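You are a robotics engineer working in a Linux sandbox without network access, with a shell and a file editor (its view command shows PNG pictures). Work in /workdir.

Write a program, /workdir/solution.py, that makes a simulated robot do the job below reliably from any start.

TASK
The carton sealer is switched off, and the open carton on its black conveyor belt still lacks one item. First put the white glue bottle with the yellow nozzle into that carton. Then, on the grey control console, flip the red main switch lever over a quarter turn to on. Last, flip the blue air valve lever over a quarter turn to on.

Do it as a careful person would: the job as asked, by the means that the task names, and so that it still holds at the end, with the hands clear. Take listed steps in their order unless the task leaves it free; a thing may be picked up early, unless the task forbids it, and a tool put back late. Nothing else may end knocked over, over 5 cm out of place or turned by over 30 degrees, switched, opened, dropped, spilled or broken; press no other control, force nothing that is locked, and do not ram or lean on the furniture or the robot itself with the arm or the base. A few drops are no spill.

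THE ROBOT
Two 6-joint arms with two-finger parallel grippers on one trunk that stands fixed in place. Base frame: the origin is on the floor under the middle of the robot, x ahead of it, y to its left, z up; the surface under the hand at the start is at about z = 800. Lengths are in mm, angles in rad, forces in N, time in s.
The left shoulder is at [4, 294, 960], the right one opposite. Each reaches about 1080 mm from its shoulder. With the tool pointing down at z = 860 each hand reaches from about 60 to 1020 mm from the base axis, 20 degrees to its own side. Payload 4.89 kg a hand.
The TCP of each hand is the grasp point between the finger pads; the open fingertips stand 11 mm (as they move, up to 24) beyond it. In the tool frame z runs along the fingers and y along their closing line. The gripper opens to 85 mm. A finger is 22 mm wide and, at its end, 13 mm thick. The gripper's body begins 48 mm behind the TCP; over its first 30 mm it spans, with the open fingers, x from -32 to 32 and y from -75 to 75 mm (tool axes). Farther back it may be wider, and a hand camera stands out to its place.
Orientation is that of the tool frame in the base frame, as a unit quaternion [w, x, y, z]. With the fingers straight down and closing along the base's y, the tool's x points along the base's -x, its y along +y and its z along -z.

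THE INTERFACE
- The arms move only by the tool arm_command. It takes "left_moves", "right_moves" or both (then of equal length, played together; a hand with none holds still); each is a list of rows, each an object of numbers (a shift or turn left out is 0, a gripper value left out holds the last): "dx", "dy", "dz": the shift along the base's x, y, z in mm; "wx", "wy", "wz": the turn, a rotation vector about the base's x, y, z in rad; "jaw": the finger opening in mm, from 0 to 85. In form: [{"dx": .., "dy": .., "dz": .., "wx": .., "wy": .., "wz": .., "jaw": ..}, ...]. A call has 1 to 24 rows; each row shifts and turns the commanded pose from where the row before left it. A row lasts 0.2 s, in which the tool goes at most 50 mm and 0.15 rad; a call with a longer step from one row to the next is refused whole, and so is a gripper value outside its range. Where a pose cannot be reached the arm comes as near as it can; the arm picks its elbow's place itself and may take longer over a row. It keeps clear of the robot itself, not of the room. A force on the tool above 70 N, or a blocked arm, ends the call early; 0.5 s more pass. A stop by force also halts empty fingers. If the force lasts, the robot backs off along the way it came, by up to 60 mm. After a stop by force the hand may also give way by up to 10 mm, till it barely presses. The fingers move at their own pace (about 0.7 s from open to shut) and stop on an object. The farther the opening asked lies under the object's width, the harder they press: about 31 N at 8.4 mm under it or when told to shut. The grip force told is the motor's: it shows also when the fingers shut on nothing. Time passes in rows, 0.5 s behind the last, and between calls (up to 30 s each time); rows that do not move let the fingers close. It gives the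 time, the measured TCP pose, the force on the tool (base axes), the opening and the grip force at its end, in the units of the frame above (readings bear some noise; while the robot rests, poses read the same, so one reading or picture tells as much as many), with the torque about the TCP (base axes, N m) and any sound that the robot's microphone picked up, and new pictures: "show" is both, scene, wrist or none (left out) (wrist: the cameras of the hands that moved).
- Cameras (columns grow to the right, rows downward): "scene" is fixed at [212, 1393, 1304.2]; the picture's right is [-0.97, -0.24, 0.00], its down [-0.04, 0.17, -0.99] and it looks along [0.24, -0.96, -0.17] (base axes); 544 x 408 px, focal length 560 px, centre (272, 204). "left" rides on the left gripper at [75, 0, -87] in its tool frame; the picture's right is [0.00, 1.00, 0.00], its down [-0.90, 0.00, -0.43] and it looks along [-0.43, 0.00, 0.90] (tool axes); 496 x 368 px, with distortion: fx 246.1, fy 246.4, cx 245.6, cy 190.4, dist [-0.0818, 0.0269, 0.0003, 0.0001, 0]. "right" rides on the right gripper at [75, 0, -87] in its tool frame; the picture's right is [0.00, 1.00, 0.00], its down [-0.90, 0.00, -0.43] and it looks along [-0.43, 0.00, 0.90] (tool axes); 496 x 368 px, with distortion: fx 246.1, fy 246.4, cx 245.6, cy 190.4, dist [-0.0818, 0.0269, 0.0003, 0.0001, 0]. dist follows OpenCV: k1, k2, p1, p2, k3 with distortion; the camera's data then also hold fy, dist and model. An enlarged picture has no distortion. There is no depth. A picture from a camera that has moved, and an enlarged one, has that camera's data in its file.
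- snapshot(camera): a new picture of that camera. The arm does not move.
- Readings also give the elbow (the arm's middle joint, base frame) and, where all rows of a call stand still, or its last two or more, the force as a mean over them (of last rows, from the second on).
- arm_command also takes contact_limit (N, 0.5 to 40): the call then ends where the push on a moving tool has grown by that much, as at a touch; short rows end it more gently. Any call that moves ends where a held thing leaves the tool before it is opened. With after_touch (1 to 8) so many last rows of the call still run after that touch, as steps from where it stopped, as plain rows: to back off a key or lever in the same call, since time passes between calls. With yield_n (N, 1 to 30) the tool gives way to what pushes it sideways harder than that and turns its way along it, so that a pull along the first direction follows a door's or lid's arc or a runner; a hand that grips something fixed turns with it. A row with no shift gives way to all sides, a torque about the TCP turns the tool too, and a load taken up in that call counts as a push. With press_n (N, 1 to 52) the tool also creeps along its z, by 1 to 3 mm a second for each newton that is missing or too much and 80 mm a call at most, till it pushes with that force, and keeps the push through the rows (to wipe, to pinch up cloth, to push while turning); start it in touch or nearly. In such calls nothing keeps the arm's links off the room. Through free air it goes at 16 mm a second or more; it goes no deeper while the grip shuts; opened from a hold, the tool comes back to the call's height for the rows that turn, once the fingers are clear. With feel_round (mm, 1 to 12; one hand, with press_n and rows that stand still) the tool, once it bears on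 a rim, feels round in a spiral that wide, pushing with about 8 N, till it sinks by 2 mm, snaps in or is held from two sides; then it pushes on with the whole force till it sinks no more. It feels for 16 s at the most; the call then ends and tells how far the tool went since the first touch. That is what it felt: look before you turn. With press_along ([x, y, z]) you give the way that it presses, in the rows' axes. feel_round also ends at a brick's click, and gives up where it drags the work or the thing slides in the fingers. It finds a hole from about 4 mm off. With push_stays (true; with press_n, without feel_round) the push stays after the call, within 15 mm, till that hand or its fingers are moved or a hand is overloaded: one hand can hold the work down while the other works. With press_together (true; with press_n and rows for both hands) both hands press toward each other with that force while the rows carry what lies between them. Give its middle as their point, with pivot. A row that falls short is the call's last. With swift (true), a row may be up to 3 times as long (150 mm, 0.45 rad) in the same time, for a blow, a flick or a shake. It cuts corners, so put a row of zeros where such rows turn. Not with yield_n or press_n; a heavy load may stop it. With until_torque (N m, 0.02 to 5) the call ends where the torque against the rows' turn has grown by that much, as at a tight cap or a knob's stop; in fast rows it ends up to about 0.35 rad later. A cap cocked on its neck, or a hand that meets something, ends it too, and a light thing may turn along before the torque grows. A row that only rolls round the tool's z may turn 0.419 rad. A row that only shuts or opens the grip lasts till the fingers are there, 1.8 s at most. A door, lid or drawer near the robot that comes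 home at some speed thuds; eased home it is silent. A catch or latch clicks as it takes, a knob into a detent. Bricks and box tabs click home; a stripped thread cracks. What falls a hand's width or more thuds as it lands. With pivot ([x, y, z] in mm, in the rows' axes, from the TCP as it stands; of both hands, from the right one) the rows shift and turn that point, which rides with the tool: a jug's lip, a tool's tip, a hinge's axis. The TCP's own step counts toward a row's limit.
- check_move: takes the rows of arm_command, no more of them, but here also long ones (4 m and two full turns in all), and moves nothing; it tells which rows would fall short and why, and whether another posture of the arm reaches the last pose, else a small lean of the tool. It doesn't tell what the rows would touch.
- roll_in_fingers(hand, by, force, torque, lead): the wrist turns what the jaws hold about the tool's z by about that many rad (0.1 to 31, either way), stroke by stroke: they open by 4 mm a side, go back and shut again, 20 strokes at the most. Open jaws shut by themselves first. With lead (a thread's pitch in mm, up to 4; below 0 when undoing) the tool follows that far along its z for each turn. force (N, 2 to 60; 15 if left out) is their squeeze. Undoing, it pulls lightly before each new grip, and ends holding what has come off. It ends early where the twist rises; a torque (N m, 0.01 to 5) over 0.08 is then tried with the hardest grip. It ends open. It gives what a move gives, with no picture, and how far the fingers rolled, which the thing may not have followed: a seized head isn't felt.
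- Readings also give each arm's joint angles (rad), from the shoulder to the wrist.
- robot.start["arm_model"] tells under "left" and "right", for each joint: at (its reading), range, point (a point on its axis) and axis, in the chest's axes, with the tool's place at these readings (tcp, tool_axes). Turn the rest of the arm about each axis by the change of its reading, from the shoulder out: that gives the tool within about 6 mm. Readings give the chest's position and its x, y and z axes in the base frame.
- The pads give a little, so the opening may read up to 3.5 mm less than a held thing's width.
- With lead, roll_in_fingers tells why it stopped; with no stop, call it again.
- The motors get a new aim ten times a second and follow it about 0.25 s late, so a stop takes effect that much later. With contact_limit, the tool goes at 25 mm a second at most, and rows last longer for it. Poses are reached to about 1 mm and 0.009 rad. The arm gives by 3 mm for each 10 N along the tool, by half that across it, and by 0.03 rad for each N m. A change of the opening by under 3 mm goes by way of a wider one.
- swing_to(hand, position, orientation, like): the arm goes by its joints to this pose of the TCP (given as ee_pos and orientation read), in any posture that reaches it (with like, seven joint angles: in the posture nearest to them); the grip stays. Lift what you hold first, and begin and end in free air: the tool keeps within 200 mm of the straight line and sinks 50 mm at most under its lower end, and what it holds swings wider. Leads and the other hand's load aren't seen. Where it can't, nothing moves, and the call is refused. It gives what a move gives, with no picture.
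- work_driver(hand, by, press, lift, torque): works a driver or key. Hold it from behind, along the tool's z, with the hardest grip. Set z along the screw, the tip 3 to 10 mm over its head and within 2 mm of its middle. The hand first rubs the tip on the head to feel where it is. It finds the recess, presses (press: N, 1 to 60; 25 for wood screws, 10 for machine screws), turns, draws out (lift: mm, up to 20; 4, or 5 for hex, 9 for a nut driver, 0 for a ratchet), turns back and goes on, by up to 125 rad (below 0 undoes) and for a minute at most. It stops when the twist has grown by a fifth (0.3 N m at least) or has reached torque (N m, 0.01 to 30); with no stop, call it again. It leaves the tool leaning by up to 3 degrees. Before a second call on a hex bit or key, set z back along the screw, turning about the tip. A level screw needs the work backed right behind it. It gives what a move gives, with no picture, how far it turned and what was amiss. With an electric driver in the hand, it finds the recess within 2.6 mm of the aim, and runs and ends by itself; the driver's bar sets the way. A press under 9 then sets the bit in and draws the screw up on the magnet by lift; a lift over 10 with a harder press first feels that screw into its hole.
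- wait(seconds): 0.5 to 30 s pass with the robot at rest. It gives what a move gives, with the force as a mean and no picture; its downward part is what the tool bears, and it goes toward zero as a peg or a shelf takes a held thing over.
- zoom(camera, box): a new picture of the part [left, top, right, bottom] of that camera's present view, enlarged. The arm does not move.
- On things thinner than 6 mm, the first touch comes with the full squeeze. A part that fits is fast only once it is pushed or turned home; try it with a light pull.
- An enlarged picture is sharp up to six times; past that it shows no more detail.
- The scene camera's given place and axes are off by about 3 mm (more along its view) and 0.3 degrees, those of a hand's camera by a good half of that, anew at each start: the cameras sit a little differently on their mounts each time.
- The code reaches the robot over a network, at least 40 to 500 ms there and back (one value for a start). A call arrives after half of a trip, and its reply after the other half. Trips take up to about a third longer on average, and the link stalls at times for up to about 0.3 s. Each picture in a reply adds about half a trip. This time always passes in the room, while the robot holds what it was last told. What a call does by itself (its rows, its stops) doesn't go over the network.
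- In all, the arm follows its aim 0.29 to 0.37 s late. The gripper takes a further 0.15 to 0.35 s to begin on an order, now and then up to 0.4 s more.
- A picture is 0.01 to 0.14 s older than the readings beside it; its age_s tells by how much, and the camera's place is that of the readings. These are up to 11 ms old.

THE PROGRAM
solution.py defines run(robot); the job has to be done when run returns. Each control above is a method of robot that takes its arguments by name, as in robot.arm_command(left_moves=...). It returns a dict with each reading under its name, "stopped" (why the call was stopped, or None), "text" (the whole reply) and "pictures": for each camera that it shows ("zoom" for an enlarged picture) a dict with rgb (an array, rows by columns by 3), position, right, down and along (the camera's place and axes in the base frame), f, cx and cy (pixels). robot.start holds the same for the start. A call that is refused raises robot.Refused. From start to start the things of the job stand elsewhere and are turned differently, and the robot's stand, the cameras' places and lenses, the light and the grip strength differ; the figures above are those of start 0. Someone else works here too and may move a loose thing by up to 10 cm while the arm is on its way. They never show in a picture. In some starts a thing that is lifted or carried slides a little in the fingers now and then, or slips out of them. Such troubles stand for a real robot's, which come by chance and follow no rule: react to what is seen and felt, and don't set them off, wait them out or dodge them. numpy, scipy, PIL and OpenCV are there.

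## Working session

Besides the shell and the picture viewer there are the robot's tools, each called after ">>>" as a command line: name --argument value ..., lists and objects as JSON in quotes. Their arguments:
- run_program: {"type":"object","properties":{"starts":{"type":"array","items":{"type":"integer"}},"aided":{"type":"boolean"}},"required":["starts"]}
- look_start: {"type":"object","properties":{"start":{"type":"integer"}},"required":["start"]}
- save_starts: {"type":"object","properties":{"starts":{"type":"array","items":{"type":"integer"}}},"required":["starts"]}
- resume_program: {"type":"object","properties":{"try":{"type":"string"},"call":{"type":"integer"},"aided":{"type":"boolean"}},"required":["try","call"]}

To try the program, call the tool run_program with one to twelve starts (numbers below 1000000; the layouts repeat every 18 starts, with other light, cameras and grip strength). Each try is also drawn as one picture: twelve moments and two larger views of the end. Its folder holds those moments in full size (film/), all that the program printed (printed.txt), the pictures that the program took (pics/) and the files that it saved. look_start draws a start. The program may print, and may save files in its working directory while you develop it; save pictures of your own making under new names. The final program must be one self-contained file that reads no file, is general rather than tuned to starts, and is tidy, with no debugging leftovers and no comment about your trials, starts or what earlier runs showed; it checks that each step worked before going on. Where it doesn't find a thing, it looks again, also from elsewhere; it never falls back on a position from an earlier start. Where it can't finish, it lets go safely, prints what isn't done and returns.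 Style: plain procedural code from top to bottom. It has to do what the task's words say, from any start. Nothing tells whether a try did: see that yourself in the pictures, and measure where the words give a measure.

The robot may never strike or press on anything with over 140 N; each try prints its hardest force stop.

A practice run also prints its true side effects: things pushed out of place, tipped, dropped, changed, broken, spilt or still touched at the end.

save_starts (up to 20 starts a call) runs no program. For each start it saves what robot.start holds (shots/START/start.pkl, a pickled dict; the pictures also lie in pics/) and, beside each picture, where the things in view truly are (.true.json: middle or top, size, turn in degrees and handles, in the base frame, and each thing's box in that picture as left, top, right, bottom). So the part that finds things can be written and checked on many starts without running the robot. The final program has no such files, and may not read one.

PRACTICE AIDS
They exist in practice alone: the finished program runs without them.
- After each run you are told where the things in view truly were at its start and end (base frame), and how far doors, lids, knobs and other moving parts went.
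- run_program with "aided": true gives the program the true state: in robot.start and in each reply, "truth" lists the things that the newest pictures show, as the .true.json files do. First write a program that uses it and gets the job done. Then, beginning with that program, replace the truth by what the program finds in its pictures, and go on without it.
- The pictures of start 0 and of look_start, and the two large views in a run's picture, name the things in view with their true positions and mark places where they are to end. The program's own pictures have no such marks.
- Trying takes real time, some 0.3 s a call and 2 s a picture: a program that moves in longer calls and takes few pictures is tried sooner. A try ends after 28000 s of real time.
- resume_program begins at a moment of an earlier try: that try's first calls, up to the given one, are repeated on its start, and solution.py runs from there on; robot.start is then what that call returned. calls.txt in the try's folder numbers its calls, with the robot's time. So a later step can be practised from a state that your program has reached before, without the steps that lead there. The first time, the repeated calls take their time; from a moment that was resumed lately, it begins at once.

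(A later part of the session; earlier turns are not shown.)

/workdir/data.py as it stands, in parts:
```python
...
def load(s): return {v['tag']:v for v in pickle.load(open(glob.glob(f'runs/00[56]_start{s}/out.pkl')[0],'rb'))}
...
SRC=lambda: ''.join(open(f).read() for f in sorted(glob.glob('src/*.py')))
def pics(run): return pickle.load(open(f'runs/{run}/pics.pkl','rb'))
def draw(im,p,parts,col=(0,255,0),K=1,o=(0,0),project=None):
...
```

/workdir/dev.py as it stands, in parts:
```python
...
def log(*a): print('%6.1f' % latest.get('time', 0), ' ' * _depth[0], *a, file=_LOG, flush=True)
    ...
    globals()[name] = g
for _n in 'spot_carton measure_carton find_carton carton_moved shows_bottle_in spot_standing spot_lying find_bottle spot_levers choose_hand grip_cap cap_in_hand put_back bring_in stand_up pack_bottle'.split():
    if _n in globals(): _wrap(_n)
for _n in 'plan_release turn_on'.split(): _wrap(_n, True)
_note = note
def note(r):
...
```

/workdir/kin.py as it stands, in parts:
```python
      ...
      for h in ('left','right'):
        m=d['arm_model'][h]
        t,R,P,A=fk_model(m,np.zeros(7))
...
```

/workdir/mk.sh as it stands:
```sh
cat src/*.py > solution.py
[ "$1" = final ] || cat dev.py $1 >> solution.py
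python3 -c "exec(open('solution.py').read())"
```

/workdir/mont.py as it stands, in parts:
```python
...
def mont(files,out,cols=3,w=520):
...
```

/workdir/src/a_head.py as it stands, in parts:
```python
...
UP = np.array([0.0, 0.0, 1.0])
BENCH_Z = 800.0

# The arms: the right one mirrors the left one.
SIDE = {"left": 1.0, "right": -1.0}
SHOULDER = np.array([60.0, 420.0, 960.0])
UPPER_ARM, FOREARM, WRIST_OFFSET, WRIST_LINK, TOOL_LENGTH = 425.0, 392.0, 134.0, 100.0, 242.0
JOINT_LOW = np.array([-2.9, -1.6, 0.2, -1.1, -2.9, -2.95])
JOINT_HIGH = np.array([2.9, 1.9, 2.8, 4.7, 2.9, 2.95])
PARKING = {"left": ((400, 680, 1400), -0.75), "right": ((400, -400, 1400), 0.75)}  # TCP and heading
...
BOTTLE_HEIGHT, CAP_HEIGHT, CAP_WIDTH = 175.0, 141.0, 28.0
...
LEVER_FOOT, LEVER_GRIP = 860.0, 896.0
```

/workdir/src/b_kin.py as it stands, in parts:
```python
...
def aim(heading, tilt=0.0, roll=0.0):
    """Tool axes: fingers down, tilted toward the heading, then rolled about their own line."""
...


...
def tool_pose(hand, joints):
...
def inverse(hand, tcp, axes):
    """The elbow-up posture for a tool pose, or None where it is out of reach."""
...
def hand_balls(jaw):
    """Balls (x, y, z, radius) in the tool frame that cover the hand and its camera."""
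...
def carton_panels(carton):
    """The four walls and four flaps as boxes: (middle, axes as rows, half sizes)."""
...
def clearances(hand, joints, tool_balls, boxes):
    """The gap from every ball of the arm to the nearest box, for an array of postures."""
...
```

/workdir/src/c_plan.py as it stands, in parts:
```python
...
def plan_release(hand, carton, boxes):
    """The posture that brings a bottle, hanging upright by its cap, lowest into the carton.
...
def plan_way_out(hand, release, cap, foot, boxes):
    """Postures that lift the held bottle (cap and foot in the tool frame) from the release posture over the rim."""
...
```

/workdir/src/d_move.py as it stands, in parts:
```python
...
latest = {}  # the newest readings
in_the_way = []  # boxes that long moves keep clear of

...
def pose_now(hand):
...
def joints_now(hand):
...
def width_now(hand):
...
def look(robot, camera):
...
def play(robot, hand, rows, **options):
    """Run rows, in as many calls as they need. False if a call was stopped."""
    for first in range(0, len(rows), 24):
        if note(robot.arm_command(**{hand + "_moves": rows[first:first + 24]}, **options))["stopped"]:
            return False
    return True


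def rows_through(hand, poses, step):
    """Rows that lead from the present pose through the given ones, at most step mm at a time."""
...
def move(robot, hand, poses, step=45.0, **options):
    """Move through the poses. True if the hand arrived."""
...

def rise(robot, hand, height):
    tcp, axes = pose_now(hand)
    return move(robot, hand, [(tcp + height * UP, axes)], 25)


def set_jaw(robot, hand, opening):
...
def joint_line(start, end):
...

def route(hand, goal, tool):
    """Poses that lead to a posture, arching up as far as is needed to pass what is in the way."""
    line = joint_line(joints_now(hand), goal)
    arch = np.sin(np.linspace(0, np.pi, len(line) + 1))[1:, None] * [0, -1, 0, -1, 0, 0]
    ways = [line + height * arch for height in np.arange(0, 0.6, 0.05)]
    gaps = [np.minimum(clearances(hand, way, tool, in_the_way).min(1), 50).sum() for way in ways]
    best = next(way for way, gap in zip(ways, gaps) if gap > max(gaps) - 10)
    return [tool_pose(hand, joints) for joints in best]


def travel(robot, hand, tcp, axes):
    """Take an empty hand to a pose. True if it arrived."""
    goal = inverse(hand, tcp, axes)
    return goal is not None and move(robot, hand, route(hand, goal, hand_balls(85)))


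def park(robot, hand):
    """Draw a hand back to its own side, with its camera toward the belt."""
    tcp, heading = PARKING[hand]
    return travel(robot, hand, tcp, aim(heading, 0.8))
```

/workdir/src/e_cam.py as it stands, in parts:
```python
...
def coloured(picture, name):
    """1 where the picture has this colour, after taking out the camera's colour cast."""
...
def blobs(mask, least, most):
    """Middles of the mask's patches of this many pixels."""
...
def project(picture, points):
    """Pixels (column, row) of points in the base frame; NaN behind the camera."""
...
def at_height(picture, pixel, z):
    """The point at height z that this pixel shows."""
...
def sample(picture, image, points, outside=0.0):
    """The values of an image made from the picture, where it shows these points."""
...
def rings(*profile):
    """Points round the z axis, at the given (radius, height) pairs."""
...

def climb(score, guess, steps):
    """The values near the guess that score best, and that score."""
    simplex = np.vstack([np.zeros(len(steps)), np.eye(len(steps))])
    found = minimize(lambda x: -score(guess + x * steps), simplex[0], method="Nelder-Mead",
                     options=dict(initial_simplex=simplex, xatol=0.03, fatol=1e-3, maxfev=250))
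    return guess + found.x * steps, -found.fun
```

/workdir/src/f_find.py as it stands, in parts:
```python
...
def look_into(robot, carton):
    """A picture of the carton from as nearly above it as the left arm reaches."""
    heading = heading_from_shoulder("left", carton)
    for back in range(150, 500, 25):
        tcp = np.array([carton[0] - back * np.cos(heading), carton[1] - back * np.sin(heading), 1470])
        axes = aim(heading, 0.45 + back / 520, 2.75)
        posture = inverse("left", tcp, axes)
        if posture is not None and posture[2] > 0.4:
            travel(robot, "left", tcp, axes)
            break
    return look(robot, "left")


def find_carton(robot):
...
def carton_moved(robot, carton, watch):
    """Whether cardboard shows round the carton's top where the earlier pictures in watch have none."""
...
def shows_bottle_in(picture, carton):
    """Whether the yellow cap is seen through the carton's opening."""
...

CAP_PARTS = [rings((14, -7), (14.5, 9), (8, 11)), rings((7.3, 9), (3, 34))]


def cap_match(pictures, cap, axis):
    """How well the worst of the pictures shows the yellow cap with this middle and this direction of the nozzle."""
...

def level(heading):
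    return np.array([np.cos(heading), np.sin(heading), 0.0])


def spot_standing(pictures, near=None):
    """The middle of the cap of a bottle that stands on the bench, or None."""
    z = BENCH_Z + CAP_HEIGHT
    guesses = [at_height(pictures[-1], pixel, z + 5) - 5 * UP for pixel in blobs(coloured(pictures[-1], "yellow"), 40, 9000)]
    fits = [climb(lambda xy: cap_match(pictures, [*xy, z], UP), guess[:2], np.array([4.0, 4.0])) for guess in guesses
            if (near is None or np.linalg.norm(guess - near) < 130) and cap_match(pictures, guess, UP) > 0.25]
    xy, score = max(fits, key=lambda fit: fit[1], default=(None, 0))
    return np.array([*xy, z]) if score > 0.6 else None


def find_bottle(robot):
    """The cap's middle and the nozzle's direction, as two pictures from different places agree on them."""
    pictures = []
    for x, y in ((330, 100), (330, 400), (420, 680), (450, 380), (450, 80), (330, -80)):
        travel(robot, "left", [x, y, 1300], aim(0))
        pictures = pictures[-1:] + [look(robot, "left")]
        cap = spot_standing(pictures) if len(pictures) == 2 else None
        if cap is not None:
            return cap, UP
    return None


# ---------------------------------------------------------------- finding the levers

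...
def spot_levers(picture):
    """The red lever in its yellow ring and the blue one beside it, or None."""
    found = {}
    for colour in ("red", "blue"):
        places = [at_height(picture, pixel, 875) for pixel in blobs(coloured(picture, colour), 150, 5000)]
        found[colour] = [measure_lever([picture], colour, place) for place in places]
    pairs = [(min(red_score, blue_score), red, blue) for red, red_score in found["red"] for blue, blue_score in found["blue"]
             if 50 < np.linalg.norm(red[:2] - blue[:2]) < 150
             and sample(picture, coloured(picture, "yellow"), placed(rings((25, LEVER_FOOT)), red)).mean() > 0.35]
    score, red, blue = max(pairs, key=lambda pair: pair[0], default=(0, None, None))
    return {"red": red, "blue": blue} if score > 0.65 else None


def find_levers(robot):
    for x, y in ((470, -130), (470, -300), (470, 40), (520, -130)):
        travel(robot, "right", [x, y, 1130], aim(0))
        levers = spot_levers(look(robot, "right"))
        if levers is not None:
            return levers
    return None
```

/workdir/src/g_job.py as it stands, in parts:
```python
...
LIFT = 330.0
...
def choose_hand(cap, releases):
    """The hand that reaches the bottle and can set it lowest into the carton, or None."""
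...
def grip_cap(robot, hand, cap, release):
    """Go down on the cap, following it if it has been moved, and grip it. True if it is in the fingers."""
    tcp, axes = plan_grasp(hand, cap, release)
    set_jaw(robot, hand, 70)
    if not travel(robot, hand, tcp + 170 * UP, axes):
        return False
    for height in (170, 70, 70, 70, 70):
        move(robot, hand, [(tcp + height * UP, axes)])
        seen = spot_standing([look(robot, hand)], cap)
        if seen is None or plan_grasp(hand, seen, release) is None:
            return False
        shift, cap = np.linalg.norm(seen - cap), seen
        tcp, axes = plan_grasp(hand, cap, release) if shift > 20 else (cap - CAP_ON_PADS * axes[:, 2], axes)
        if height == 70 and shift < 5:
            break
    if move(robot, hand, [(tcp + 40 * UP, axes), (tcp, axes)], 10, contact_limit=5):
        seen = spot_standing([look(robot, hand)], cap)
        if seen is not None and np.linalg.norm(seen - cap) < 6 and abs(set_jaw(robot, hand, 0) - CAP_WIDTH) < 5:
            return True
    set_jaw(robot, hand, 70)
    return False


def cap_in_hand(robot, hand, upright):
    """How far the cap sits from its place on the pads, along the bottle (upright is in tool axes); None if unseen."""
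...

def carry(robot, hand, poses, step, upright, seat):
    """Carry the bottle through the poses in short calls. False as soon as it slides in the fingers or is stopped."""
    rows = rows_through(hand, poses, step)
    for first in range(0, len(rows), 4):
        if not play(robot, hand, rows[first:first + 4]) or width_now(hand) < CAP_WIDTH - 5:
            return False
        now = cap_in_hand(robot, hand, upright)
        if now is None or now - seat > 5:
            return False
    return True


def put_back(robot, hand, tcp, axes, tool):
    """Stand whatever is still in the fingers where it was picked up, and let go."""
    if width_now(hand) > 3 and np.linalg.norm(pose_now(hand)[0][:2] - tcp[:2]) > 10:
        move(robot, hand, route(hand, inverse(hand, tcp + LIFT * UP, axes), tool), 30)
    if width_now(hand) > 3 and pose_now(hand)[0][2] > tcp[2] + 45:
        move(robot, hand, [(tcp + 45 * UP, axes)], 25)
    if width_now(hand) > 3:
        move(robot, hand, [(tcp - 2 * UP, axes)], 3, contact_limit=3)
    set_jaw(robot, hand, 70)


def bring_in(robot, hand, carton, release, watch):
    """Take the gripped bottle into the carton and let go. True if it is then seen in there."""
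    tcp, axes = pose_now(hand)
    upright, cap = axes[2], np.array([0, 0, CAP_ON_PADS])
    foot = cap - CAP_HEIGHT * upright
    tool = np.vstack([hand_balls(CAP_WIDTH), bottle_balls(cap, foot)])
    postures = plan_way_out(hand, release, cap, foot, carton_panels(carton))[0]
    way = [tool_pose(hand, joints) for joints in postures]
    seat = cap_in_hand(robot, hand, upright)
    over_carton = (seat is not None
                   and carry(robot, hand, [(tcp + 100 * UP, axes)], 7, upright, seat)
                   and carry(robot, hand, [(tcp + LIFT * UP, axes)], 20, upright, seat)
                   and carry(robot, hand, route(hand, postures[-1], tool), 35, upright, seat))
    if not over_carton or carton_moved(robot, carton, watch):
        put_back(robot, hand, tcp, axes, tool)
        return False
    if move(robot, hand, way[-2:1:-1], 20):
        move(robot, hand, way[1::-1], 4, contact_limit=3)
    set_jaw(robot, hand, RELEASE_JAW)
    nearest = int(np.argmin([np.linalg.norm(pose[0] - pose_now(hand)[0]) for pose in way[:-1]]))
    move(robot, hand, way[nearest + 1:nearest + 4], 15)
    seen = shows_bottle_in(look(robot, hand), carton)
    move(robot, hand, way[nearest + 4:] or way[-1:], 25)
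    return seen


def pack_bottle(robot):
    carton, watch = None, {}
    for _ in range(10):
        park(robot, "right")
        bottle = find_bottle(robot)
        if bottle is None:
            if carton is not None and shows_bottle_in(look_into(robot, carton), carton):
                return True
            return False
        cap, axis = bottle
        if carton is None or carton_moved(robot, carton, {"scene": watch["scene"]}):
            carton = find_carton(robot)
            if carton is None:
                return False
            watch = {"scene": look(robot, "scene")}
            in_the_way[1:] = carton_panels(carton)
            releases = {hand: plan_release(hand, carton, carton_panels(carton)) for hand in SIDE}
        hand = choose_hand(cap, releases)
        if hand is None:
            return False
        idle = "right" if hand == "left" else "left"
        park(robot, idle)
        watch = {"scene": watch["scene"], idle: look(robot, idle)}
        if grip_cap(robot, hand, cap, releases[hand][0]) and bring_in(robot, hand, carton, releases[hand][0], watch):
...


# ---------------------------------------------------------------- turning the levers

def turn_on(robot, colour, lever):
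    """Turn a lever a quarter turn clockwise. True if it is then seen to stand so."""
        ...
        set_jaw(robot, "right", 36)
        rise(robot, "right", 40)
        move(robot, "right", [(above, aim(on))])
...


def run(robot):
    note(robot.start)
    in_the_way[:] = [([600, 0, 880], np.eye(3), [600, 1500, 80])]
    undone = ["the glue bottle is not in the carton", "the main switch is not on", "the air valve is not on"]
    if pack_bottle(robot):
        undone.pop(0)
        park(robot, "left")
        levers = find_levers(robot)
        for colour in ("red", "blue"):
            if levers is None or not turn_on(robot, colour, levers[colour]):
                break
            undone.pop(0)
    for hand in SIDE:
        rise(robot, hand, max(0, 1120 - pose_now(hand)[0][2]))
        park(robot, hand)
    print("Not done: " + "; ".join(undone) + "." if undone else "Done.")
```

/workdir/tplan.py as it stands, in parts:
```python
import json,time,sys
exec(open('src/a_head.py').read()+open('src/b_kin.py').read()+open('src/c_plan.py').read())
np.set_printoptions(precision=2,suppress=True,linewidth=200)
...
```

View /workdir/view/a.png

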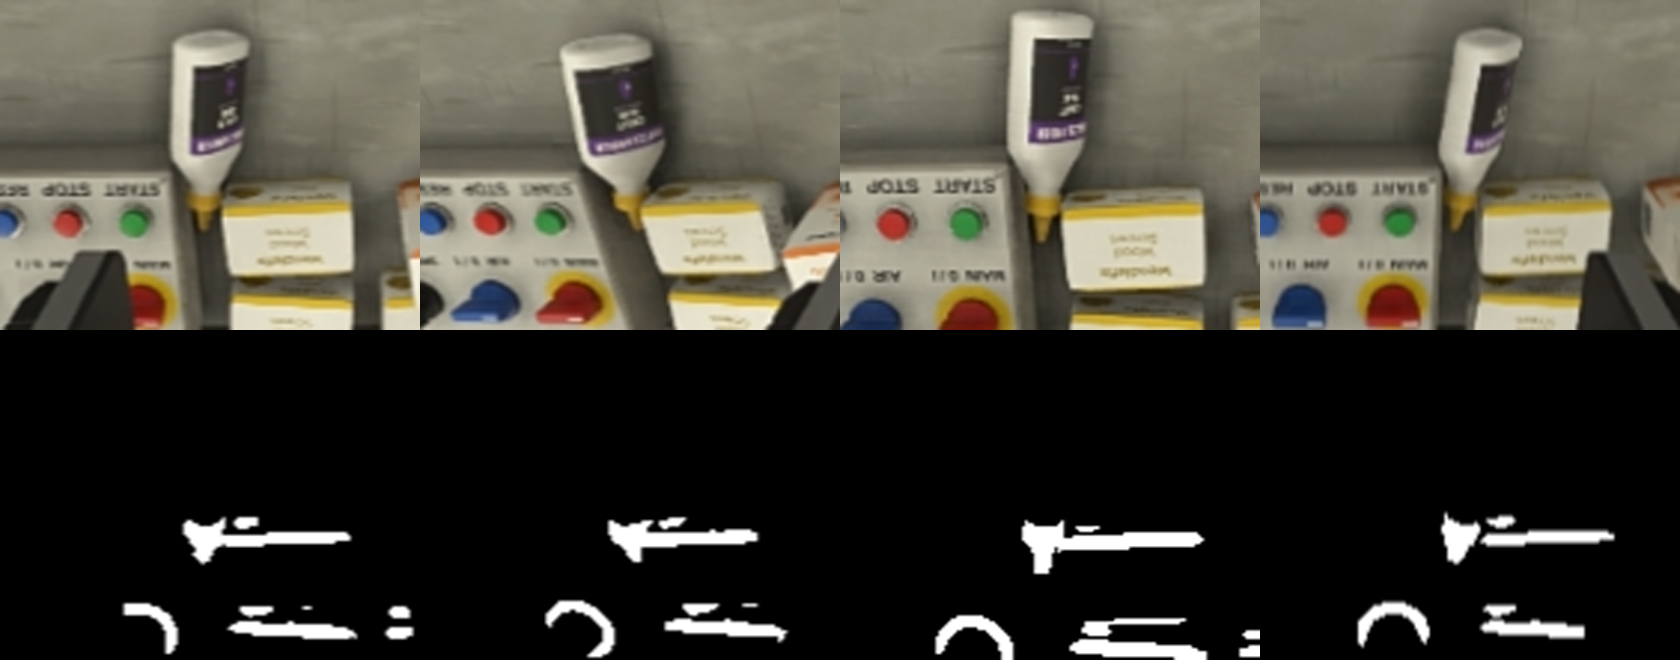

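```bash
cd /workdir && python3 - <<'E'
import pickle
d=pickle.load(open('shots/0/start.pkl','rb')); m=d['arm_model']['left']
print([j['range'] for j in (m['joints'] if 'joints' in m else [])] or m)
s=open('src/f_find.py').read()
a=s.index('def find_bottle(robot):'); b=s.index('# ---------------------------------------------------------------- finding the levers')
s=s[:a]+'''def bottle_frame(fallen):
    """Axes (wide way, narrow way, toward the nozzle) of a bottle at (cap x, y, z, heading, slope, roll)."""
    return Rotation.from_euler("ZYX", [fallen[3], -fallen[4], fallen[5]]).as_matrix()[:, [1, 2, 0]]


def fallen_match(pictures, fallen):
    """How well the pictures show the edges of the body and the yellow cap of a bottle in this pose."""
    frame = bottle_frame(fallen)
    body = np.mean([edge_match(picture, fallen[:3] + BODY_POINTS @ frame.T) for picture in pictures])
    return 0.65 * body + 0.35 * np.mean([cap_match([picture], fallen[:3], frame[:, 2]) for picture in pictures])


def measure_fallen(pictures, guess):
    steps = np.array([4, 4, 4, 0.06, 0.06, 0.3])
    rough = climb(lambda pose: fallen_match(pictures, pose), guess, steps)[0]
    return climb(lambda pose: fallen_match(pictures, pose), rough, -steps / 2)


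def spot_fallen(pictures):
    """The pose of a bottle that lies or leans somewhere, or None."""
    first, second = (cv2.blur(coloured(picture, "yellow"), (7, 7)) for picture in pictures[-2:])
    guesses = []
    for pixel in blobs((second > 0.7) & (second >= cv2.dilate(second, np.ones((7, 7)))), 1, 60):
        line = np.linspace(*(at_height(pictures[-1], pixel, z) for z in (820, 950)), 27)
        yellow = np.minimum(sample(pictures[-2], first, line), 0.8) - 1e-3 * np.arange(27)
        cap = line[yellow.argmax()]
        if yellow.max() > 0.5:
            slopes = (0, np.arcsin((cap[2] - 826) / CAP_HEIGHT)) if cap[2] > 845 else (0,)
            poses = [np.array([*cap, heading, slope, roll]) for heading in np.arange(0, 2 * np.pi, 0.1)
                     for slope in slopes for roll in (0, np.pi / 2)]
            guesses.append(max(((fallen_match(pictures, pose), pose) for pose in poses), key=lambda fit: fit[0]))
    fits = [measure_fallen(pictures, pose) for _, pose in sorted(guesses, key=lambda fit: -fit[0])[:3]]
    print([(p.round(2),round(s,2)) for p,s in fits],len(guesses))
    pose, score = max(fits, key=lambda fit: fit[1], default=(None, 0))
    return pose if score > 0.6 else None


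def find_bottle(robot):
    """The cap's middle and the nozzle's direction, as two pictures from different places agree on them."""
    pictures = []
    for x, y in ((330, 100), (330, 400), (420, 680), (450, 380), (450, 80), (330, -80)):
        travel(robot, "left", [x, y, 1300], aim(0))
        pictures = pictures[-1:] + [look(robot, "left")]
        cap = spot_standing(pictures) if len(pictures) == 2 else None
        if cap is not None:
            return cap, UP
    return None


'''+s[b:]
s=s.replace('''rings((7.3, 9), (3, 34))]
''','''rings((7.3, 9), (3, 34))]
BODY_POINTS = np.vstack([rings((33, -138), (33, -39), (30, -31)) * [1, 0.66, 1], rings((14, -9))])
''')
open('src/f_find.py','w').write(s)
s=open('src/e_cam.py').read()
s=s.replace('''def climb(''','''def edge_match(picture, points):
    """The share of a convex thing's outline that runs along an edge in the picture."""
    if "slopes" not in picture:
        light = np.log(np.asarray(picture["rgb"], np.float32).mean(2) + 25)
        picture["slopes"] = [ndimage.gaussian_filter(light, 1.1, order) for order in ((0, 1), (1, 0))]
    hull = cv2.convexHull(np.nan_to_num(project(picture, points)).astype(np.float32))[:, 0]
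    hull = np.vstack([hull, hull[:1]])
    run = np.r_[0, np.cumsum(np.linalg.norm(np.diff(hull, axis=0), axis=1))]
    x, y = (np.interp(np.linspace(0, run[-1], 70), run, hull[:, i]) for i in (0, 1))
    heading = np.arctan2(np.gradient(y), np.gradient(x))
    dx, dy = (ndimage.map_coordinates(slope, [y, x], order=1) for slope in picture["slopes"])
    across, along = dx * np.sin(heading) - dy * np.cos(heading), dx * np.cos(heading) + dy * np.sin(heading)
    return np.mean(np.maximum(np.abs(across) - 1.5 * np.abs(along), 0) / (np.hypot(dx, dy) + 0.02))


def climb(''')
open('src/e_cam.py','w').write(s)
E
cat > v.py <<'E'
from data import *
from mont import mont
import time
exec(SRC().replace('score > 0.6 else None\n\n\ndef find_bottle','score > 0.0 else None\n\n\ndef find_bottle'))
np.set_printoptions(precision=2,suppress=True,linewidth=200)
P=pics('012_start3'); ims=[]
for i in range(-7,-2):
    t=time.time(); f=spot_fallen(P[i:i+2]); print(i,time.time()-t)
    if f is None: continue
    for p in P[i:i+2]:
        c=project(p,f[:3]-50*bottle_frame(f)[:,2]); h=60;K=3
        im=cv2.resize(cv2.getRectSubPix(p['rgb'][...,::-1].copy(),(2*h+1,2*h+1),tuple(map(float,c))),None,fx=K,fy=K,interpolation=cv2.INTER_CUBIC)
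        draw(im,p,[f[:3]+x@bottle_frame(f).T for x in CAP_PARTS+[BODY_POINTS]],K=K,o=c-h,project=project); ims.append(im)
mont(ims,'view/a.png',5,360)
E
python3 v.py
```

```text
{'at': [0.41556, -0.17401, 0.0, 1.35368, 1.17984, 1.57062, 0.41539], 'range': [[-2.96706, 2.96706], [-1.65806, 1.95477], [0.0, 0.0], [0.03491, 2.86234], [-1.15192, 4.76475], [-2.96706, 2.96706], [-3.05433, 3.05433]], 'point': [[60.0, 420.0, 0.0], [4.3, 293.7, 0.0], [4.3, 293.7, 0.0], [-10.2, 443.3, 418.6], [321.4, 297.0, 568.0], [270.1, 180.8, 568.0], [361.6, 140.4, 468.0]], 'axis': [[0.0, 0.0, -1.0], [0.4037, 0.9149, 0.0], [0.0, 0.0, 0.0], [0.4037, 0.9149, 0.0], [-0.4037, -0.9149, 0.0], [0.9149, -0.4037, 0.0002], [-0.0001, 0.0003, 1.0]], 'slides': [False, False, False, False, False, False, False], 'tcp': [361.6, 140.4, 326.0], 'tool_axes': [[-1.0, 0.0002, -0.0001], [0.0002, 1.0, -0.0003], [0.0001, -0.0003, -1.0]]}
[(array([562.89, -16.93, 821.72,   6.15,   0.02,   0.12]), np.float64(0.49)), (array([554.37,  18.25, 836.35,   0.14,  -0.  ,  -0.05]), np.float64(0.34)), (array([566.09,  73.7 , 822.67,   4.69,   0.02,   0.12]), np.float64(0.29))] 4
-7 2.2215805053710938
[(array([610.89, 105.69, 892.82,   2.45,   0.49,   0.35]), np.float64(0.34)), (array([582.54, 399.01, 869.73,   1.32,  -0.01,   0.15]), np.float64(0.25)), (array([637.44,  80.85, 865.61,   4.3 ,   0.28,   1.5 ]), np.float64(0.25))] 3
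-6 2.585073471069336
[(array([646.63,  23.79, 829.91,   4.92,  -0.02,   1.86]), np.float64(0.37)), (array([558.66,  72.25, 831.26,   4.65,  -0.01,   1.63]), np.float64(0.32)), (array([611.61, 245.27, 909.81,   2.38,   0.64,   1.48]), np.float64(0.28))] 7
-5 3.4052813053131104
[(array([549.11,  -9.43, 837.07,   6.15,   0.03,   0.02]), np.float64(0.54)), (array([641.52,  30.78, 837.22,   4.87,   0.01,   1.93]), np.float64(0.39)), (array([561.78,  21.99, 819.63,   0.14,  -0.  ,   2.01]), np.float64(0.34))] 10
-4 5.023913860321045
[(array([563.84, -12.17, 813.66,   6.16,   0.16,   1.74]), np.float64(0.54)), (array([ 561.09, -288.97,  852.74,    4.79,    0.01,    0.5 ]), np.float64(0.39)), (array([649.09,  32.12, 825.96,   4.86,   0.05,   1.92]), np.float64(0.37))] 5
-3 2.6918892860412598
```

View /workdir/view/a.png

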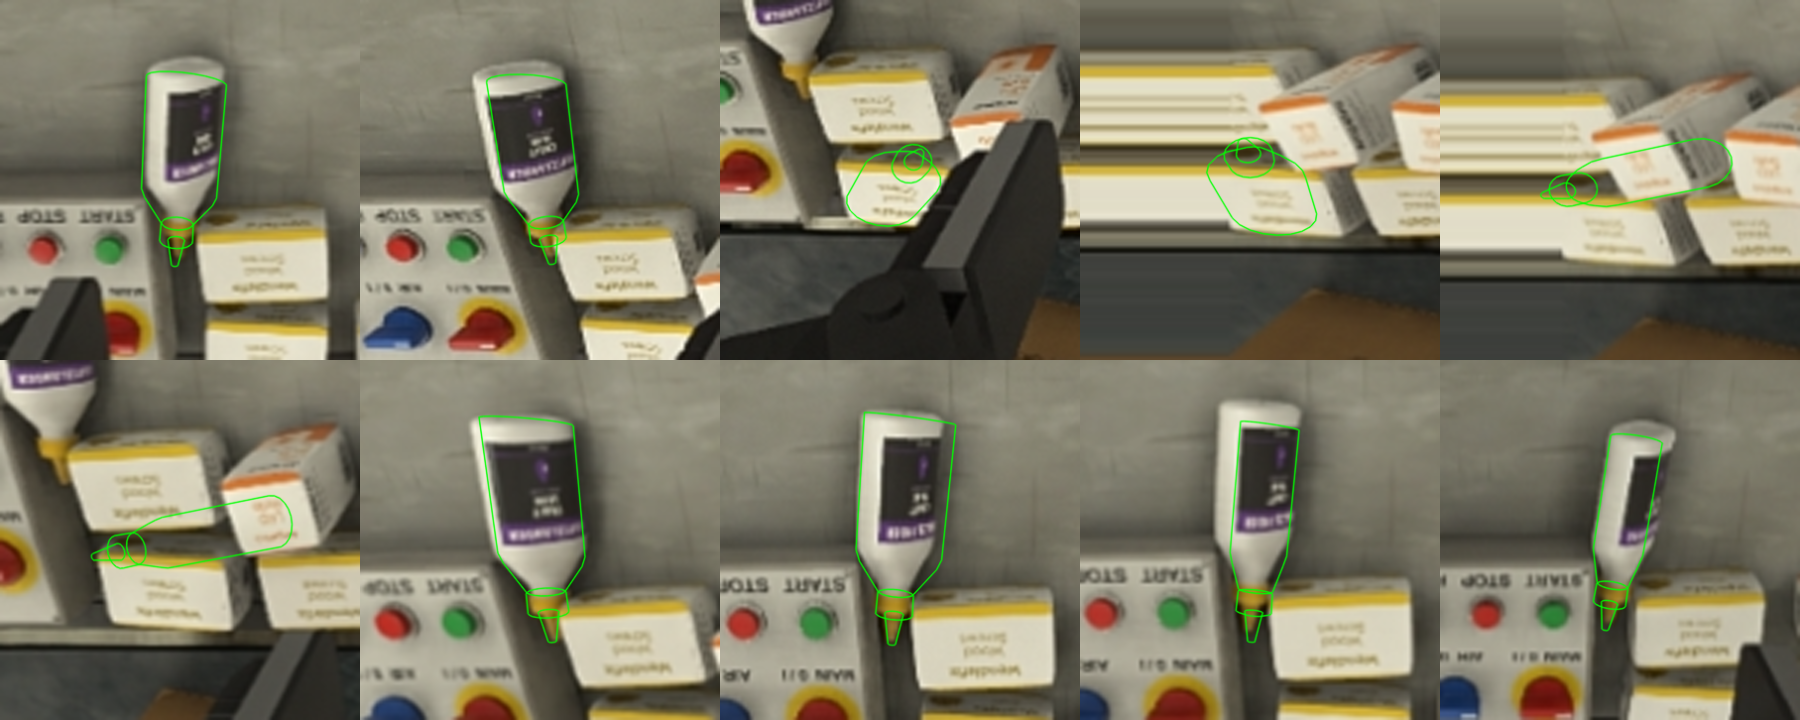

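```bash
cd /workdir && python3 - <<'E'
s=open('src/d_move.py').read()
s=s.replace('in_the_way = []  # boxes that long moves keep clear of','obstacles = {}  # lists of boxes, by name, that long moves keep clear of')
s=s.replace('''        if note(robot.arm_command(**{hand + "_moves": rows[first:first + 24]}, **options))["stopped"]:
            return False
''','''        try:
            if note(robot.arm_command(**{hand + "_moves": rows[first:first + 24]}, **options))["stopped"]:
                return False
        except robot.Refused:
            return False
''')
a=s.index('def route('); b=s.index('def park(')
s=s[:a]+'''def route(hand, goal, tool):
    """Poses that lead to a posture, leaning the arm back as far as is needed to pass the obstacles."""
    line = joint_line(joints_now(hand), goal)
    arch = np.sin(np.linspace(0, np.pi, len(line) + 1))[1:, None] * [0, -1, 0, -1, 0, 0]
    ways = [line + height * arch for height in np.arange(0, 0.8, 0.05)]
    boxes = sum(obstacles.values(), [BENCH_THINGS])
    gaps = [np.minimum(clearances(hand, way, tool, boxes).min(1), 50).sum() for way in ways]
    best = next(way for way, gap in zip(ways, gaps) if gap > max(gaps) - 10)
    return [tool_pose(hand, joints) for joints in best]


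def posture_for(hand, tcp, axes):
    """The posture for a pose, or None where it is out of reach or too near an obstacle."""
    joints = inverse(hand, tcp, axes)
    if joints is None or clearances(hand, joints, hand_balls(85), sum(obstacles.values(), [BENCH])).min() < 0:
        return None
    return joints


def travel(robot, hand, tcp, axes):
    """Take a hand to a pose through free air. True if it arrived."""
    goal = posture_for(hand, tcp, axes)
    return goal is not None and move(robot, hand, route(hand, goal, hand_balls(85)))


'''+s[b:]
s=s.replace('''def rise(robot, hand, height):
    tcp, axes = pose_now(hand)
    return move(robot, hand, [(tcp + height * UP, axes)], 25)
''','''def rise_to(robot, hand, z):
    tcp, axes = pose_now(hand)
    return tcp[2] >= z or move(robot, hand, [(np.array([*tcp[:2], z]), axes)], 30)
''')
open('src/d_move.py','w').write(s)

s=open('src/a_head.py').read()
s=s.replace('''BENCH_Z = 800.0
''','''BENCH_Z = 800.0

# Boxes are (middle, axes as rows, half sizes): the bench, and the layer over it that loose things may fill.
BENCH = ([700, 0, BENCH_Z - 110], np.eye(3), [500, 1500, 100])
BENCH_THINGS = ([700, 0, BENCH_Z + 80], np.eye(3), [500, 1500, 80])
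''')
s=s.replace("2.9, -2.95])","2.9, -3.0])").replace("2.9, 2.95])","2.9, 3.0])")
s+='''
# From the main switch: the corner of the sealer's guard, and the bare strip of bench before the console.
GUARD_CORNER, BARE_BENCH = np.array([-80.0, -405.0]), np.array([-255.0, 20.0])
'''
open('src/a_head.py','w').write(s)

s=open('src/f_find.py').read()
a=s.index('def measure_fallen('); b=s.index('def spot_fallen(')
s=s[:a]+'''def measure_fallen(pictures, guess):
    """The best pose of the fallen bottle near a guess, and its score."""
    steps = np.array([5, 5, 5, 0.06, 0.06, 0.3])
    fits = [climb(lambda pose: fallen_match(pictures, pose), np.r_[guess[:5], roll], steps)
            for roll in np.arange(0, np.pi, np.pi / 4)]
    return climb(lambda pose: fallen_match(pictures, pose), max(fits, key=lambda fit: fit[1])[0], -steps)


'''+s[b:]
a=s.index('    fits = [measure_fallen(pictures, pose) for _'); b=s.index('# ---------------------------------------------------------------- finding the levers')
s=s[:a]+'''    fits = [measure_fallen(pictures, pose) for _, pose in sorted(guesses, key=lambda fit: -fit[0])[:2]]
    pose, score = max(fits, key=lambda fit: fit[1], default=(None, 0))
    return pose if score > 0.43 else None


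def confirm_fallen(robot, fallen):
    """The fallen bottle's pose from three near views, or None if they do not bear it out."""
    middle = fallen[:3] - 50 * bottle_frame(fallen)[:, 2]
    pictures = [look(robot, "left") for dx, dy in ((-70, 110), (10, 0), (-70, -110))
                if travel(robot, "left", [min(middle[0] + dx, 600), middle[1] + dy, middle[2] + 250], aim(0))]
    if len(pictures) < 2:
        return None
    fallen, score = measure_fallen(pictures, fallen)
    return fallen if score > 0.5 else None


def find_bottle(robot):
    """The middle of the standing bottle's cap, or else the pose of the fallen bottle; None for what is not found."""
    pictures = []
    for x, y in ((330, 100), (330, 400), (480, 300), (480, 30), (300, -80), (260, 150), (420, 500), (420, 750)):
        travel(robot, "left", [x, y, 1300], aim(0))
        pictures = pictures[-1:] + [look(robot, "left")]
        if len(pictures) == 2:
            cap = spot_standing(pictures)
            if cap is not None:
                return cap, None
            fallen = spot_fallen(pictures)
            fallen = None if fallen is None else confirm_fallen(robot, fallen)
            if fallen is not None:
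                return None, fallen
    return None, None


'''+s[b:]
s=s.replace('''def level(heading):
    return np.array([np.cos(heading), np.sin(heading), 0.0])


''','')
s=s.replace('''    for x, y in ((470, -130), (470, -300), (470, 40), (520, -130)):
        travel(robot, "right", [x, y, 1130], aim(0))
''','''    for tcp in ((440, -150, 1170), (380, -280, 1200), (480, -100, 1100), (440, -150, 1300)):
        travel(robot, "right", tcp, aim(0, 0.2))
''').replace("blobs(coloured(picture, colour), 150, 5000)","blobs(coloured(picture, colour), 100, 5000)")
s=s.replace('''        posture = inverse("left", tcp, axes)
        if posture is not None and posture[2] > 0.4:
            travel(robot, "left", tcp, axes)
            break
''','''        posture = posture_for("left", tcp, axes)
        if posture is not None and posture[2] > 0.4 and travel(robot, "left", tcp, axes):
            break
''')
open('src/f_find.py','w').write(s)

s=open('src/g_job.py').read()
a=s.index('def carry('); b=s.index('def put_back(')
s=s[:a]+'''def carry(robot, hand, poses, step, upright, seat):
    """Carry the bottle through the poses. True if its cap then still sits in the fingers as it did."""
    if not move(robot, hand, poses, step) or width_now(hand) < CAP_WIDTH - 5:
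        return False
    now = cap_in_hand(robot, hand, upright)
    return now is not None and now - seat < 5


'''+s[b:]
s=s.replace('''    over_carton = (seat is not None
                   and carry(robot, hand, [(tcp + 100 * UP, axes)], 7, upright, seat)
                   and carry(robot, hand, [(tcp + LIFT * UP, axes)], 20, upright, seat)
                   and carry(robot, hand, route(hand, postures[-1], tool), 35, upright, seat))
    if not over_carton or carton_moved(robot, carton, watch):
''','''    lifted = seat is not None and all(carry(robot, hand, [(tcp + height * UP, axes)], step, upright, seat)
                                      for height, step in ((40, 12), (160, 30), (LIFT, 40)))
    over_carton = lifted and move(robot, hand, route(hand, postures[-1], tool)) and width_now(hand) > CAP_WIDTH - 5
    if not over_carton or carton_moved(robot, carton, watch):
''')
s=s.replace("plan_way_out(hand, release, cap, foot, carton_panels(carton))[0]","plan_way_out(hand, release, cap, foot, sum(obstacles.values(), []))[0]")
s=s.replace('''    if move(robot, hand, [(tcp + 40 * UP, axes), (tcp, axes)], 10, contact_limit=5):
''','''    move(robot, hand, [(tcp + 40 * UP, axes), (tcp, axes)], 10, contact_limit=5)
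    if pose_now(hand)[0][2] < tcp[2] + 8:
''')
a=s.index('def pack_bottle('); b=s.index('# ---------------------------------------------------------------- turning the levers')
s=s[:a]+'''def grip_body(robot, fallen, lean):
    """Grip the fallen bottle's body with the left hand, which leans over the nozzle by this angle.

    Returns the tool's roll and how far from the foot it grips, or None.
    """
    set_jaw(robot, "left", 85)
    for from_foot in (70, 35, 90):
        tcp = fallen[:3] - (CAP_HEIGHT - from_foot) * bottle_frame(fallen)[:, 2]
        tcp[2] = max(tcp[2] + 6 * np.sin(lean), BENCH_Z + 27)
        for roll in (np.pi, 0):
            axes = aim(fallen[3] + np.pi, lean - fallen[4], roll)
            above = tcp - 150 * axes[:, 2]
            if posture_for("left", tcp, axes) is not None and travel(robot, "left", above, axes):
                move(robot, "left", [(tcp - 100 * axes[:, 2], axes)])
                if move(robot, "left", [(tcp, axes)], 5, contact_limit=4) and 35 < set_jaw(robot, "left", 0) < 72:
                    return roll, from_foot
                set_jaw(robot, "left", 85)
                move(robot, "left", [(above, axes)], 20)
                break
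    return None


def set_down(robot, tcp, axes):
    """Lower what the left hand holds till it rests, at most to this pose; let go and draw back."""
    if width_now("left") > 3 and move(robot, "left", [(tcp + 35 * UP, axes)], 25):
        move(robot, "left", [(tcp, axes)], 3, contact_limit=4)
    set_jaw(robot, "left", 85)
    tcp, axes = pose_now("left")
    move(robot, "left", [(tcp - 130 * axes[:, 2], axes)], 20)


def right_bottle(robot, fallen, spot):
    """One step toward standing the fallen bottle up: lay it along the bare strip, or raise it if it lies there."""
    heading, lean = -np.pi / 2, 0.7
    if np.linalg.norm(fallen[:2] - spot + [0, 70]) < 70 and np.cos(fallen[3] - heading) > 0.9:
        grip = grip_body(robot, fallen, lean)
        if grip is not None:
            tcp, axes = pose_now("left")
            upright = aim(fallen[3] + np.pi, lean - np.pi / 2, grip[0])
            high = np.array([*tcp[:2], BENCH_Z + grip[1] + 45])
            move(robot, "left", [(high, axes), (high, upright)], 25)
            set_down(robot, high - 52 * UP, upright)
    else:
        grip = grip_body(robot, fallen, fallen[4])
        if grip is not None:
            axes = aim(heading + np.pi, fallen[4], grip[0])
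            tcp = np.array([spot[0], spot[1] + 70 - grip[1], BENCH_Z + 22])
            if rise_to(robot, "left", 1010):
                travel(robot, "left", tcp + 190 * UP, axes)
            set_down(robot, tcp, axes)
    rise_to(robot, "left", 1120)


def pack_bottle(robot, spot):
    """Get the bottle into the carton, beginning afresh after any mishap. True once it is seen in there."""
    carton, watch = None, {}
    for _ in range(14):
        park(robot, "right")
        cap, fallen = find_bottle(robot)
        if fallen is not None:
            right_bottle(robot, fallen, spot)
            continue
        if cap is None:
            return carton is not None and shows_bottle_in(look_into(robot, carton), carton)
        if carton is None or carton_moved(robot, carton, {"scene": watch["scene"]}):
            carton = find_carton(robot)
            if carton is None:
                return False
            watch = {"scene": look(robot, "scene")}
            obstacles["carton"] = carton_panels(carton)
            releases = {hand: plan_release(hand, carton, sum(obstacles.values(), [])) for hand in SIDE}
        hand = choose_hand(cap, releases)
        if hand is None:
            return False
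        idle = "right" if hand == "left" else "left"
        park(robot, idle)
        watch = {"scene": watch["scene"], idle: look(robot, idle)}
        if grip_cap(robot, hand, cap, releases[hand][0]) and bring_in(robot, hand, carton, releases[hand][0], watch):
            return True
        rise_to(robot, hand, 1120)
    return False


'''+s[b:]
s=s.replace('rise(robot, "right", 40)','rise_to(robot, "right", LEVER_GRIP + 40)')
a=s.index('def run(')
s=s[:a]+'''def run(robot):
    note(robot.start)
    obstacles.clear()
    undone = ["the glue bottle is not in the carton", "the main switch is not on", "the air valve is not on"]
    levers = find_levers(robot)
    if levers is not None:
        corner = levers["red"][:2] + GUARD_CORNER
        obstacles["guard"] = [([corner[0] + 500, corner[1] - 500, 1300], np.eye(3), [500, 500, 700])]
        if pack_bottle(robot, levers["red"][:2] + BARE_BENCH):
            undone.pop(0)
            park(robot, "left")
            for colour in ("red", "blue"):
                if not turn_on(robot, colour, levers[colour]):
                    break
                undone.pop(0)
    for hand in SIDE:
        rise_to(robot, hand, 1120)
        park(robot, hand)
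    print("Not done: " + "; ".join(undone) + "." if undone else "Done.")
'''
open('src/g_job.py','w').write(s)
s=open('src/d_move.py').read()
s=s.replace('''    tcp, heading = PARKING[hand]
    return travel(robot, hand, tcp, aim(heading, 0.8))''','''    tcp, heading = PARKING[hand]
    if np.linalg.norm(pose_now(hand)[0] - tcp) > 10:
        travel(robot, hand, tcp, aim(heading, 0.8))''')
open('src/d_move.py','w').write(s)
s=open('dev.py').read()
s=s.replace("spot_lying","spot_fallen measure_fallen confirm_fallen grip_body right_bottle measure_lever_").replace("for _n in 'plan_release turn_on'","for _n in 'plan_release turn_on'")
s+='''
_travel = travel
def travel(robot, hand, tcp, axes):
    r = _travel(robot, hand, tcp, axes)
    if not r: log('travel False', hand, np.array(tcp), pose_now(hand)[0])
    return r
_route = route
def route(hand, goal, tool):
    r = _route(hand, goal, tool)
    qs = [q for q in (inverse(hand, *p) for p in r) if q is not None]
    for k, b in obstacles.items():
        c = clearances(hand, np.array(qs), tool, b).min()
        if c < 25: log('NEAR', k, hand, '%.0f' % c, r[-1][0])
    return r
'''
open('dev.py','w').write(s)
open('drop.py','w').write('''
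_carry = carry; _drops = [0]
import random
def carry(robot, hand, poses, step, upright, seat):
    r = _carry(robot, hand, poses, step, upright, seat)
    if _drops[0] < 2 and step == (30, 40)[_drops[0]]:
        _drops[0] += 1
        a = random.uniform(0, 6.28); play(robot, hand, [{'wx': .08 * np.cos(a), 'wy': .08 * np.sin(a)}] * 2)
        log('DEV DROP'); set_jaw(robot, hand, 60); set_jaw(robot, hand, 0); return False
    return r
''')
E
bash mk.sh drop.py
```

```text
(no output)
```

>>> run_program --starts '[5,9,13]' --aided true

```text
start 5: the program ran to its end; ended at 495 s after 218 calls; force stops 0; side effects: none; picture: runs/013_start5/film.png
truly, at the start (base frame, mm): craft glue bottle middle [381.0, 25.0, 887.0], turned -23.0 degrees; main switch middle [640.0, -20.0, 872.0], turned to 0.0 degrees (shut 0.0, open 90.0); air valve middle [640.0, -100.0, 872.0], turned to 0.0 degrees (shut 0.0, open 90.0)
truly, at the end (base frame, mm): craft glue bottle middle [845.0, 255.0, 901.0], turned 35.0 degrees; open carton top [909.0, 166.0, 814.0], turned -64.0 degrees; main switch middle [640.0, -20.0, 872.0], turned to 90.0 degrees (shut 0.0, open 90.0); air valve middle [640.0, -100.0, 872.0], turned to 90.0 degrees (shut 0.0, open 90.0)
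truly, parts that move: main switch turns from 0 (shut) to 90 (open) degrees: 0 at the start, 0 to 90 on the way, 90 at the end; air valve turns from 0 (shut) to 90 (open) degrees: 0 at the start, 0 to 90 on the way, 90 at the end; reset button slides from 0 (shut) to 5 (open) mm: -0 at the start, -0 to -0 on the way, -0 at the end; jog button slides from 0 (shut) to 5 (open) mm: -0 at the start, -0 to -0 on the way, -0 at the end; stop button slides from 0 (shut) to 5 (open) mm: -0 at the start, -0 to -0 on the way, -0 at the end; arm button slides from 0 (shut) to 5 (open) mm: -0 at the start, -0 to -0 on the way, -0 at the end; start button slides from 0 (shut) to 5 (open) mm: -0 at the start, -0 to -0 on the way, -0 at the end; counter zero button slides from 0 (shut) to 5 (open) mm: -0 at the start, -0 to -0 on the way, -0 at the end
Done.

start 9: the program ran to its end; ended at 1056 s after 308 calls; force stops 0; side effects: none; picture: runs/013_start9/film.png
truly, at the start (base frame, mm): craft glue bottle middle [299.0, 274.0, 887.0], turned -8.0 degrees; main switch middle [590.0, -70.0, 872.0], turned to 0.0 degrees (shut 0.0, open 90.0); air valve middle [590.0, -150.0, 872.0], turned to 0.0 degrees (shut 0.0, open 90.0); arm button middle [505.0, -285.0, 866.0], slid to -0.0 (shut 0.0, open 5.0); front emergency stop middle [515.0, -405.0, 886.0], slid to 0.0 (shut 0.0, open 8.0); jog button middle [505.0, -230.0, 866.0], slid to -0.0 (shut 0.0, open 5.0); counter zero button middle [505.0, -340.0, 866.0], slid to -0.0 (shut 0.0, open 5.0); speed dial middle [590.0, -225.0, 872.0], turned to 45.0 degrees (shut 0.0, open 90.0); reset button middle [505.0, -175.0, 866.0], slid to -0.0 (shut 0.0, open 5.0); stop button middle [505.0, -120.0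, 866.0], slid to -0.0 (shut 0.0, open 5.0); leading flap of the open carton middle [848.0, -82.0, 1113.0], turned to 17.0 degrees (shut 90.0, open 0.0); start button middle [505.0, -65.0, 866.0], slid to -0.0 (shut 0.0, open 5.0)
truly, at the end (base frame, mm): craft glue bottle middle [258.0, 349.0, 821.0], turned 80.0 degrees; main switch middle [590.0, -70.0, 872.0], turned to 0.0 degrees (shut 0.0, open 90.0); air valve middle [590.0, -150.0, 872.0], turned to 0.0 degrees (shut 0.0, open 90.0)
truly, parts that move: main switch turns from 0 (shut) to 90 (open) degrees: 0 at the start, 0 to 0 on the way, 0 at the end; air valve turns from 0 (shut) to 90 (open) degrees: 0 at the start, 0 to 0 on the way, 0 at the end; arm button slides from 0 (shut) to 5 (open) mm: -0 at the start, -0 to -0 on the way, -0 at the end; front emergency stop slides from 0 (shut) to 8 (open) mm: 0 at the start, 0 to 0 on the way, 0 at the end; jog button slides from 0 (shut) to 5 (open) mm: -0 at the start, -0 to -0 on the way, -0 at the end; counter zero button slides from 0 (shut) to 5 (open) mm: -0 at the start, -0 to -0 on the way, -0 at the end; speed dial turns from 0 (shut) to 90 (open) degrees: 45 at the start, 45 to 45 on the way, 45 at the end; reset button slides from 0 (shut) to 5 (open) mm: -0 at the start, -0 to -0 on the way, -0 at the end
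Not done: the glue bottle is not in the carton; the main switch is not on; the air valve is not on.

start 13: the program ran to its end; ended at 577 s after 303 calls; force stops 0; side effects: glue was dropped, not set down; picture: runs/013_start13/film.png
truly, at the start (base frame, mm): craft glue bottle middle [384.0, 449.0, 887.0], turned 19.0 degrees; main switch middle [590.0, -20.0, 872.0], turned to 0.0 degrees (shut 0.0, open 90.0); air valve middle [590.0, -100.0, 872.0], turned to 0.0 degrees (shut 0.0, open 90.0); back flap of the open carton middle [734.0, 309.0, 1120.0], turned to -3.0 degrees (shut 90.0, open 0.0); light bulb box middle [505.0, 301.0, 859.0], turned -82.0 degrees; light bulb box middle [510.0, 401.0, 859.0], turned -96.0 degrees; leading flap of the open carton middle [821.0, 491.0, 1113.0], turned to 17.0 degrees (shut 90.0, open 0.0); trailing flap of the open carton middle [888.0, 161.0, 1115.0], turned to 3.0 degrees (shut 90.0, open 0.0); box of wood screws middle [510.0, 171.0, 826.0], turned -87.0 degrees; box of wood screws middle [605.0, 311.0, 826.0], turned -88.0 degrees; light bulb box middle [610.0, 441.0, 859.0], turned -86.0 degrees
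truly, at the end (base frame, mm): craft glue bottle middle [307.0, 316.0, 821.0], turned -39.0 degrees; main switch middle [590.0, -20.0, 872.0], turned to 0.0 degrees (shut 0.0, open 90.0); air valve middle [590.0, -100.0, 872.0], turned to 0.0 degrees (shut 0.0, open 90.0)
truly, parts that move: main switch turns from 0 (shut) to 90 (open) degrees: 0 at the start, 0 to 0 on the way, 0 at the end; air valve turns from 0 (shut) to 90 (open) degrees: 0 at the start, 0 to 0 on the way, 0 at the end; back flap of the open carton turns from 90 (shut) to 0 (open) degrees: -3 at the start, -3 to -3 on the way, -3 at the end; leading flap of the open carton turns from 90 (shut) to 0 (open) degrees: 17 at the start, 17 to 17 on the way, 17 at the end; trailing flap of the open carton turns from 90 (shut) to 0 (open) degrees: 3 at the start, 3 to 3 on the way, 3 at the end; reset button slides from 0 (shut) to 5 (open) mm: -0 at the start, -0 to -0 on the way, -0 at the end; jog button slides from 0 (shut) to 5 (open) mm: -0 at the start, -0 to -0 on the way, -0 at the end; stop button slides from 0 (shut) to 5 (open) mm: -0 at the start, -0 to -0 on the way, -0 at the end
Not done: the glue bottle is not in the carton; the main switch is not on; the air valve is not on.
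```

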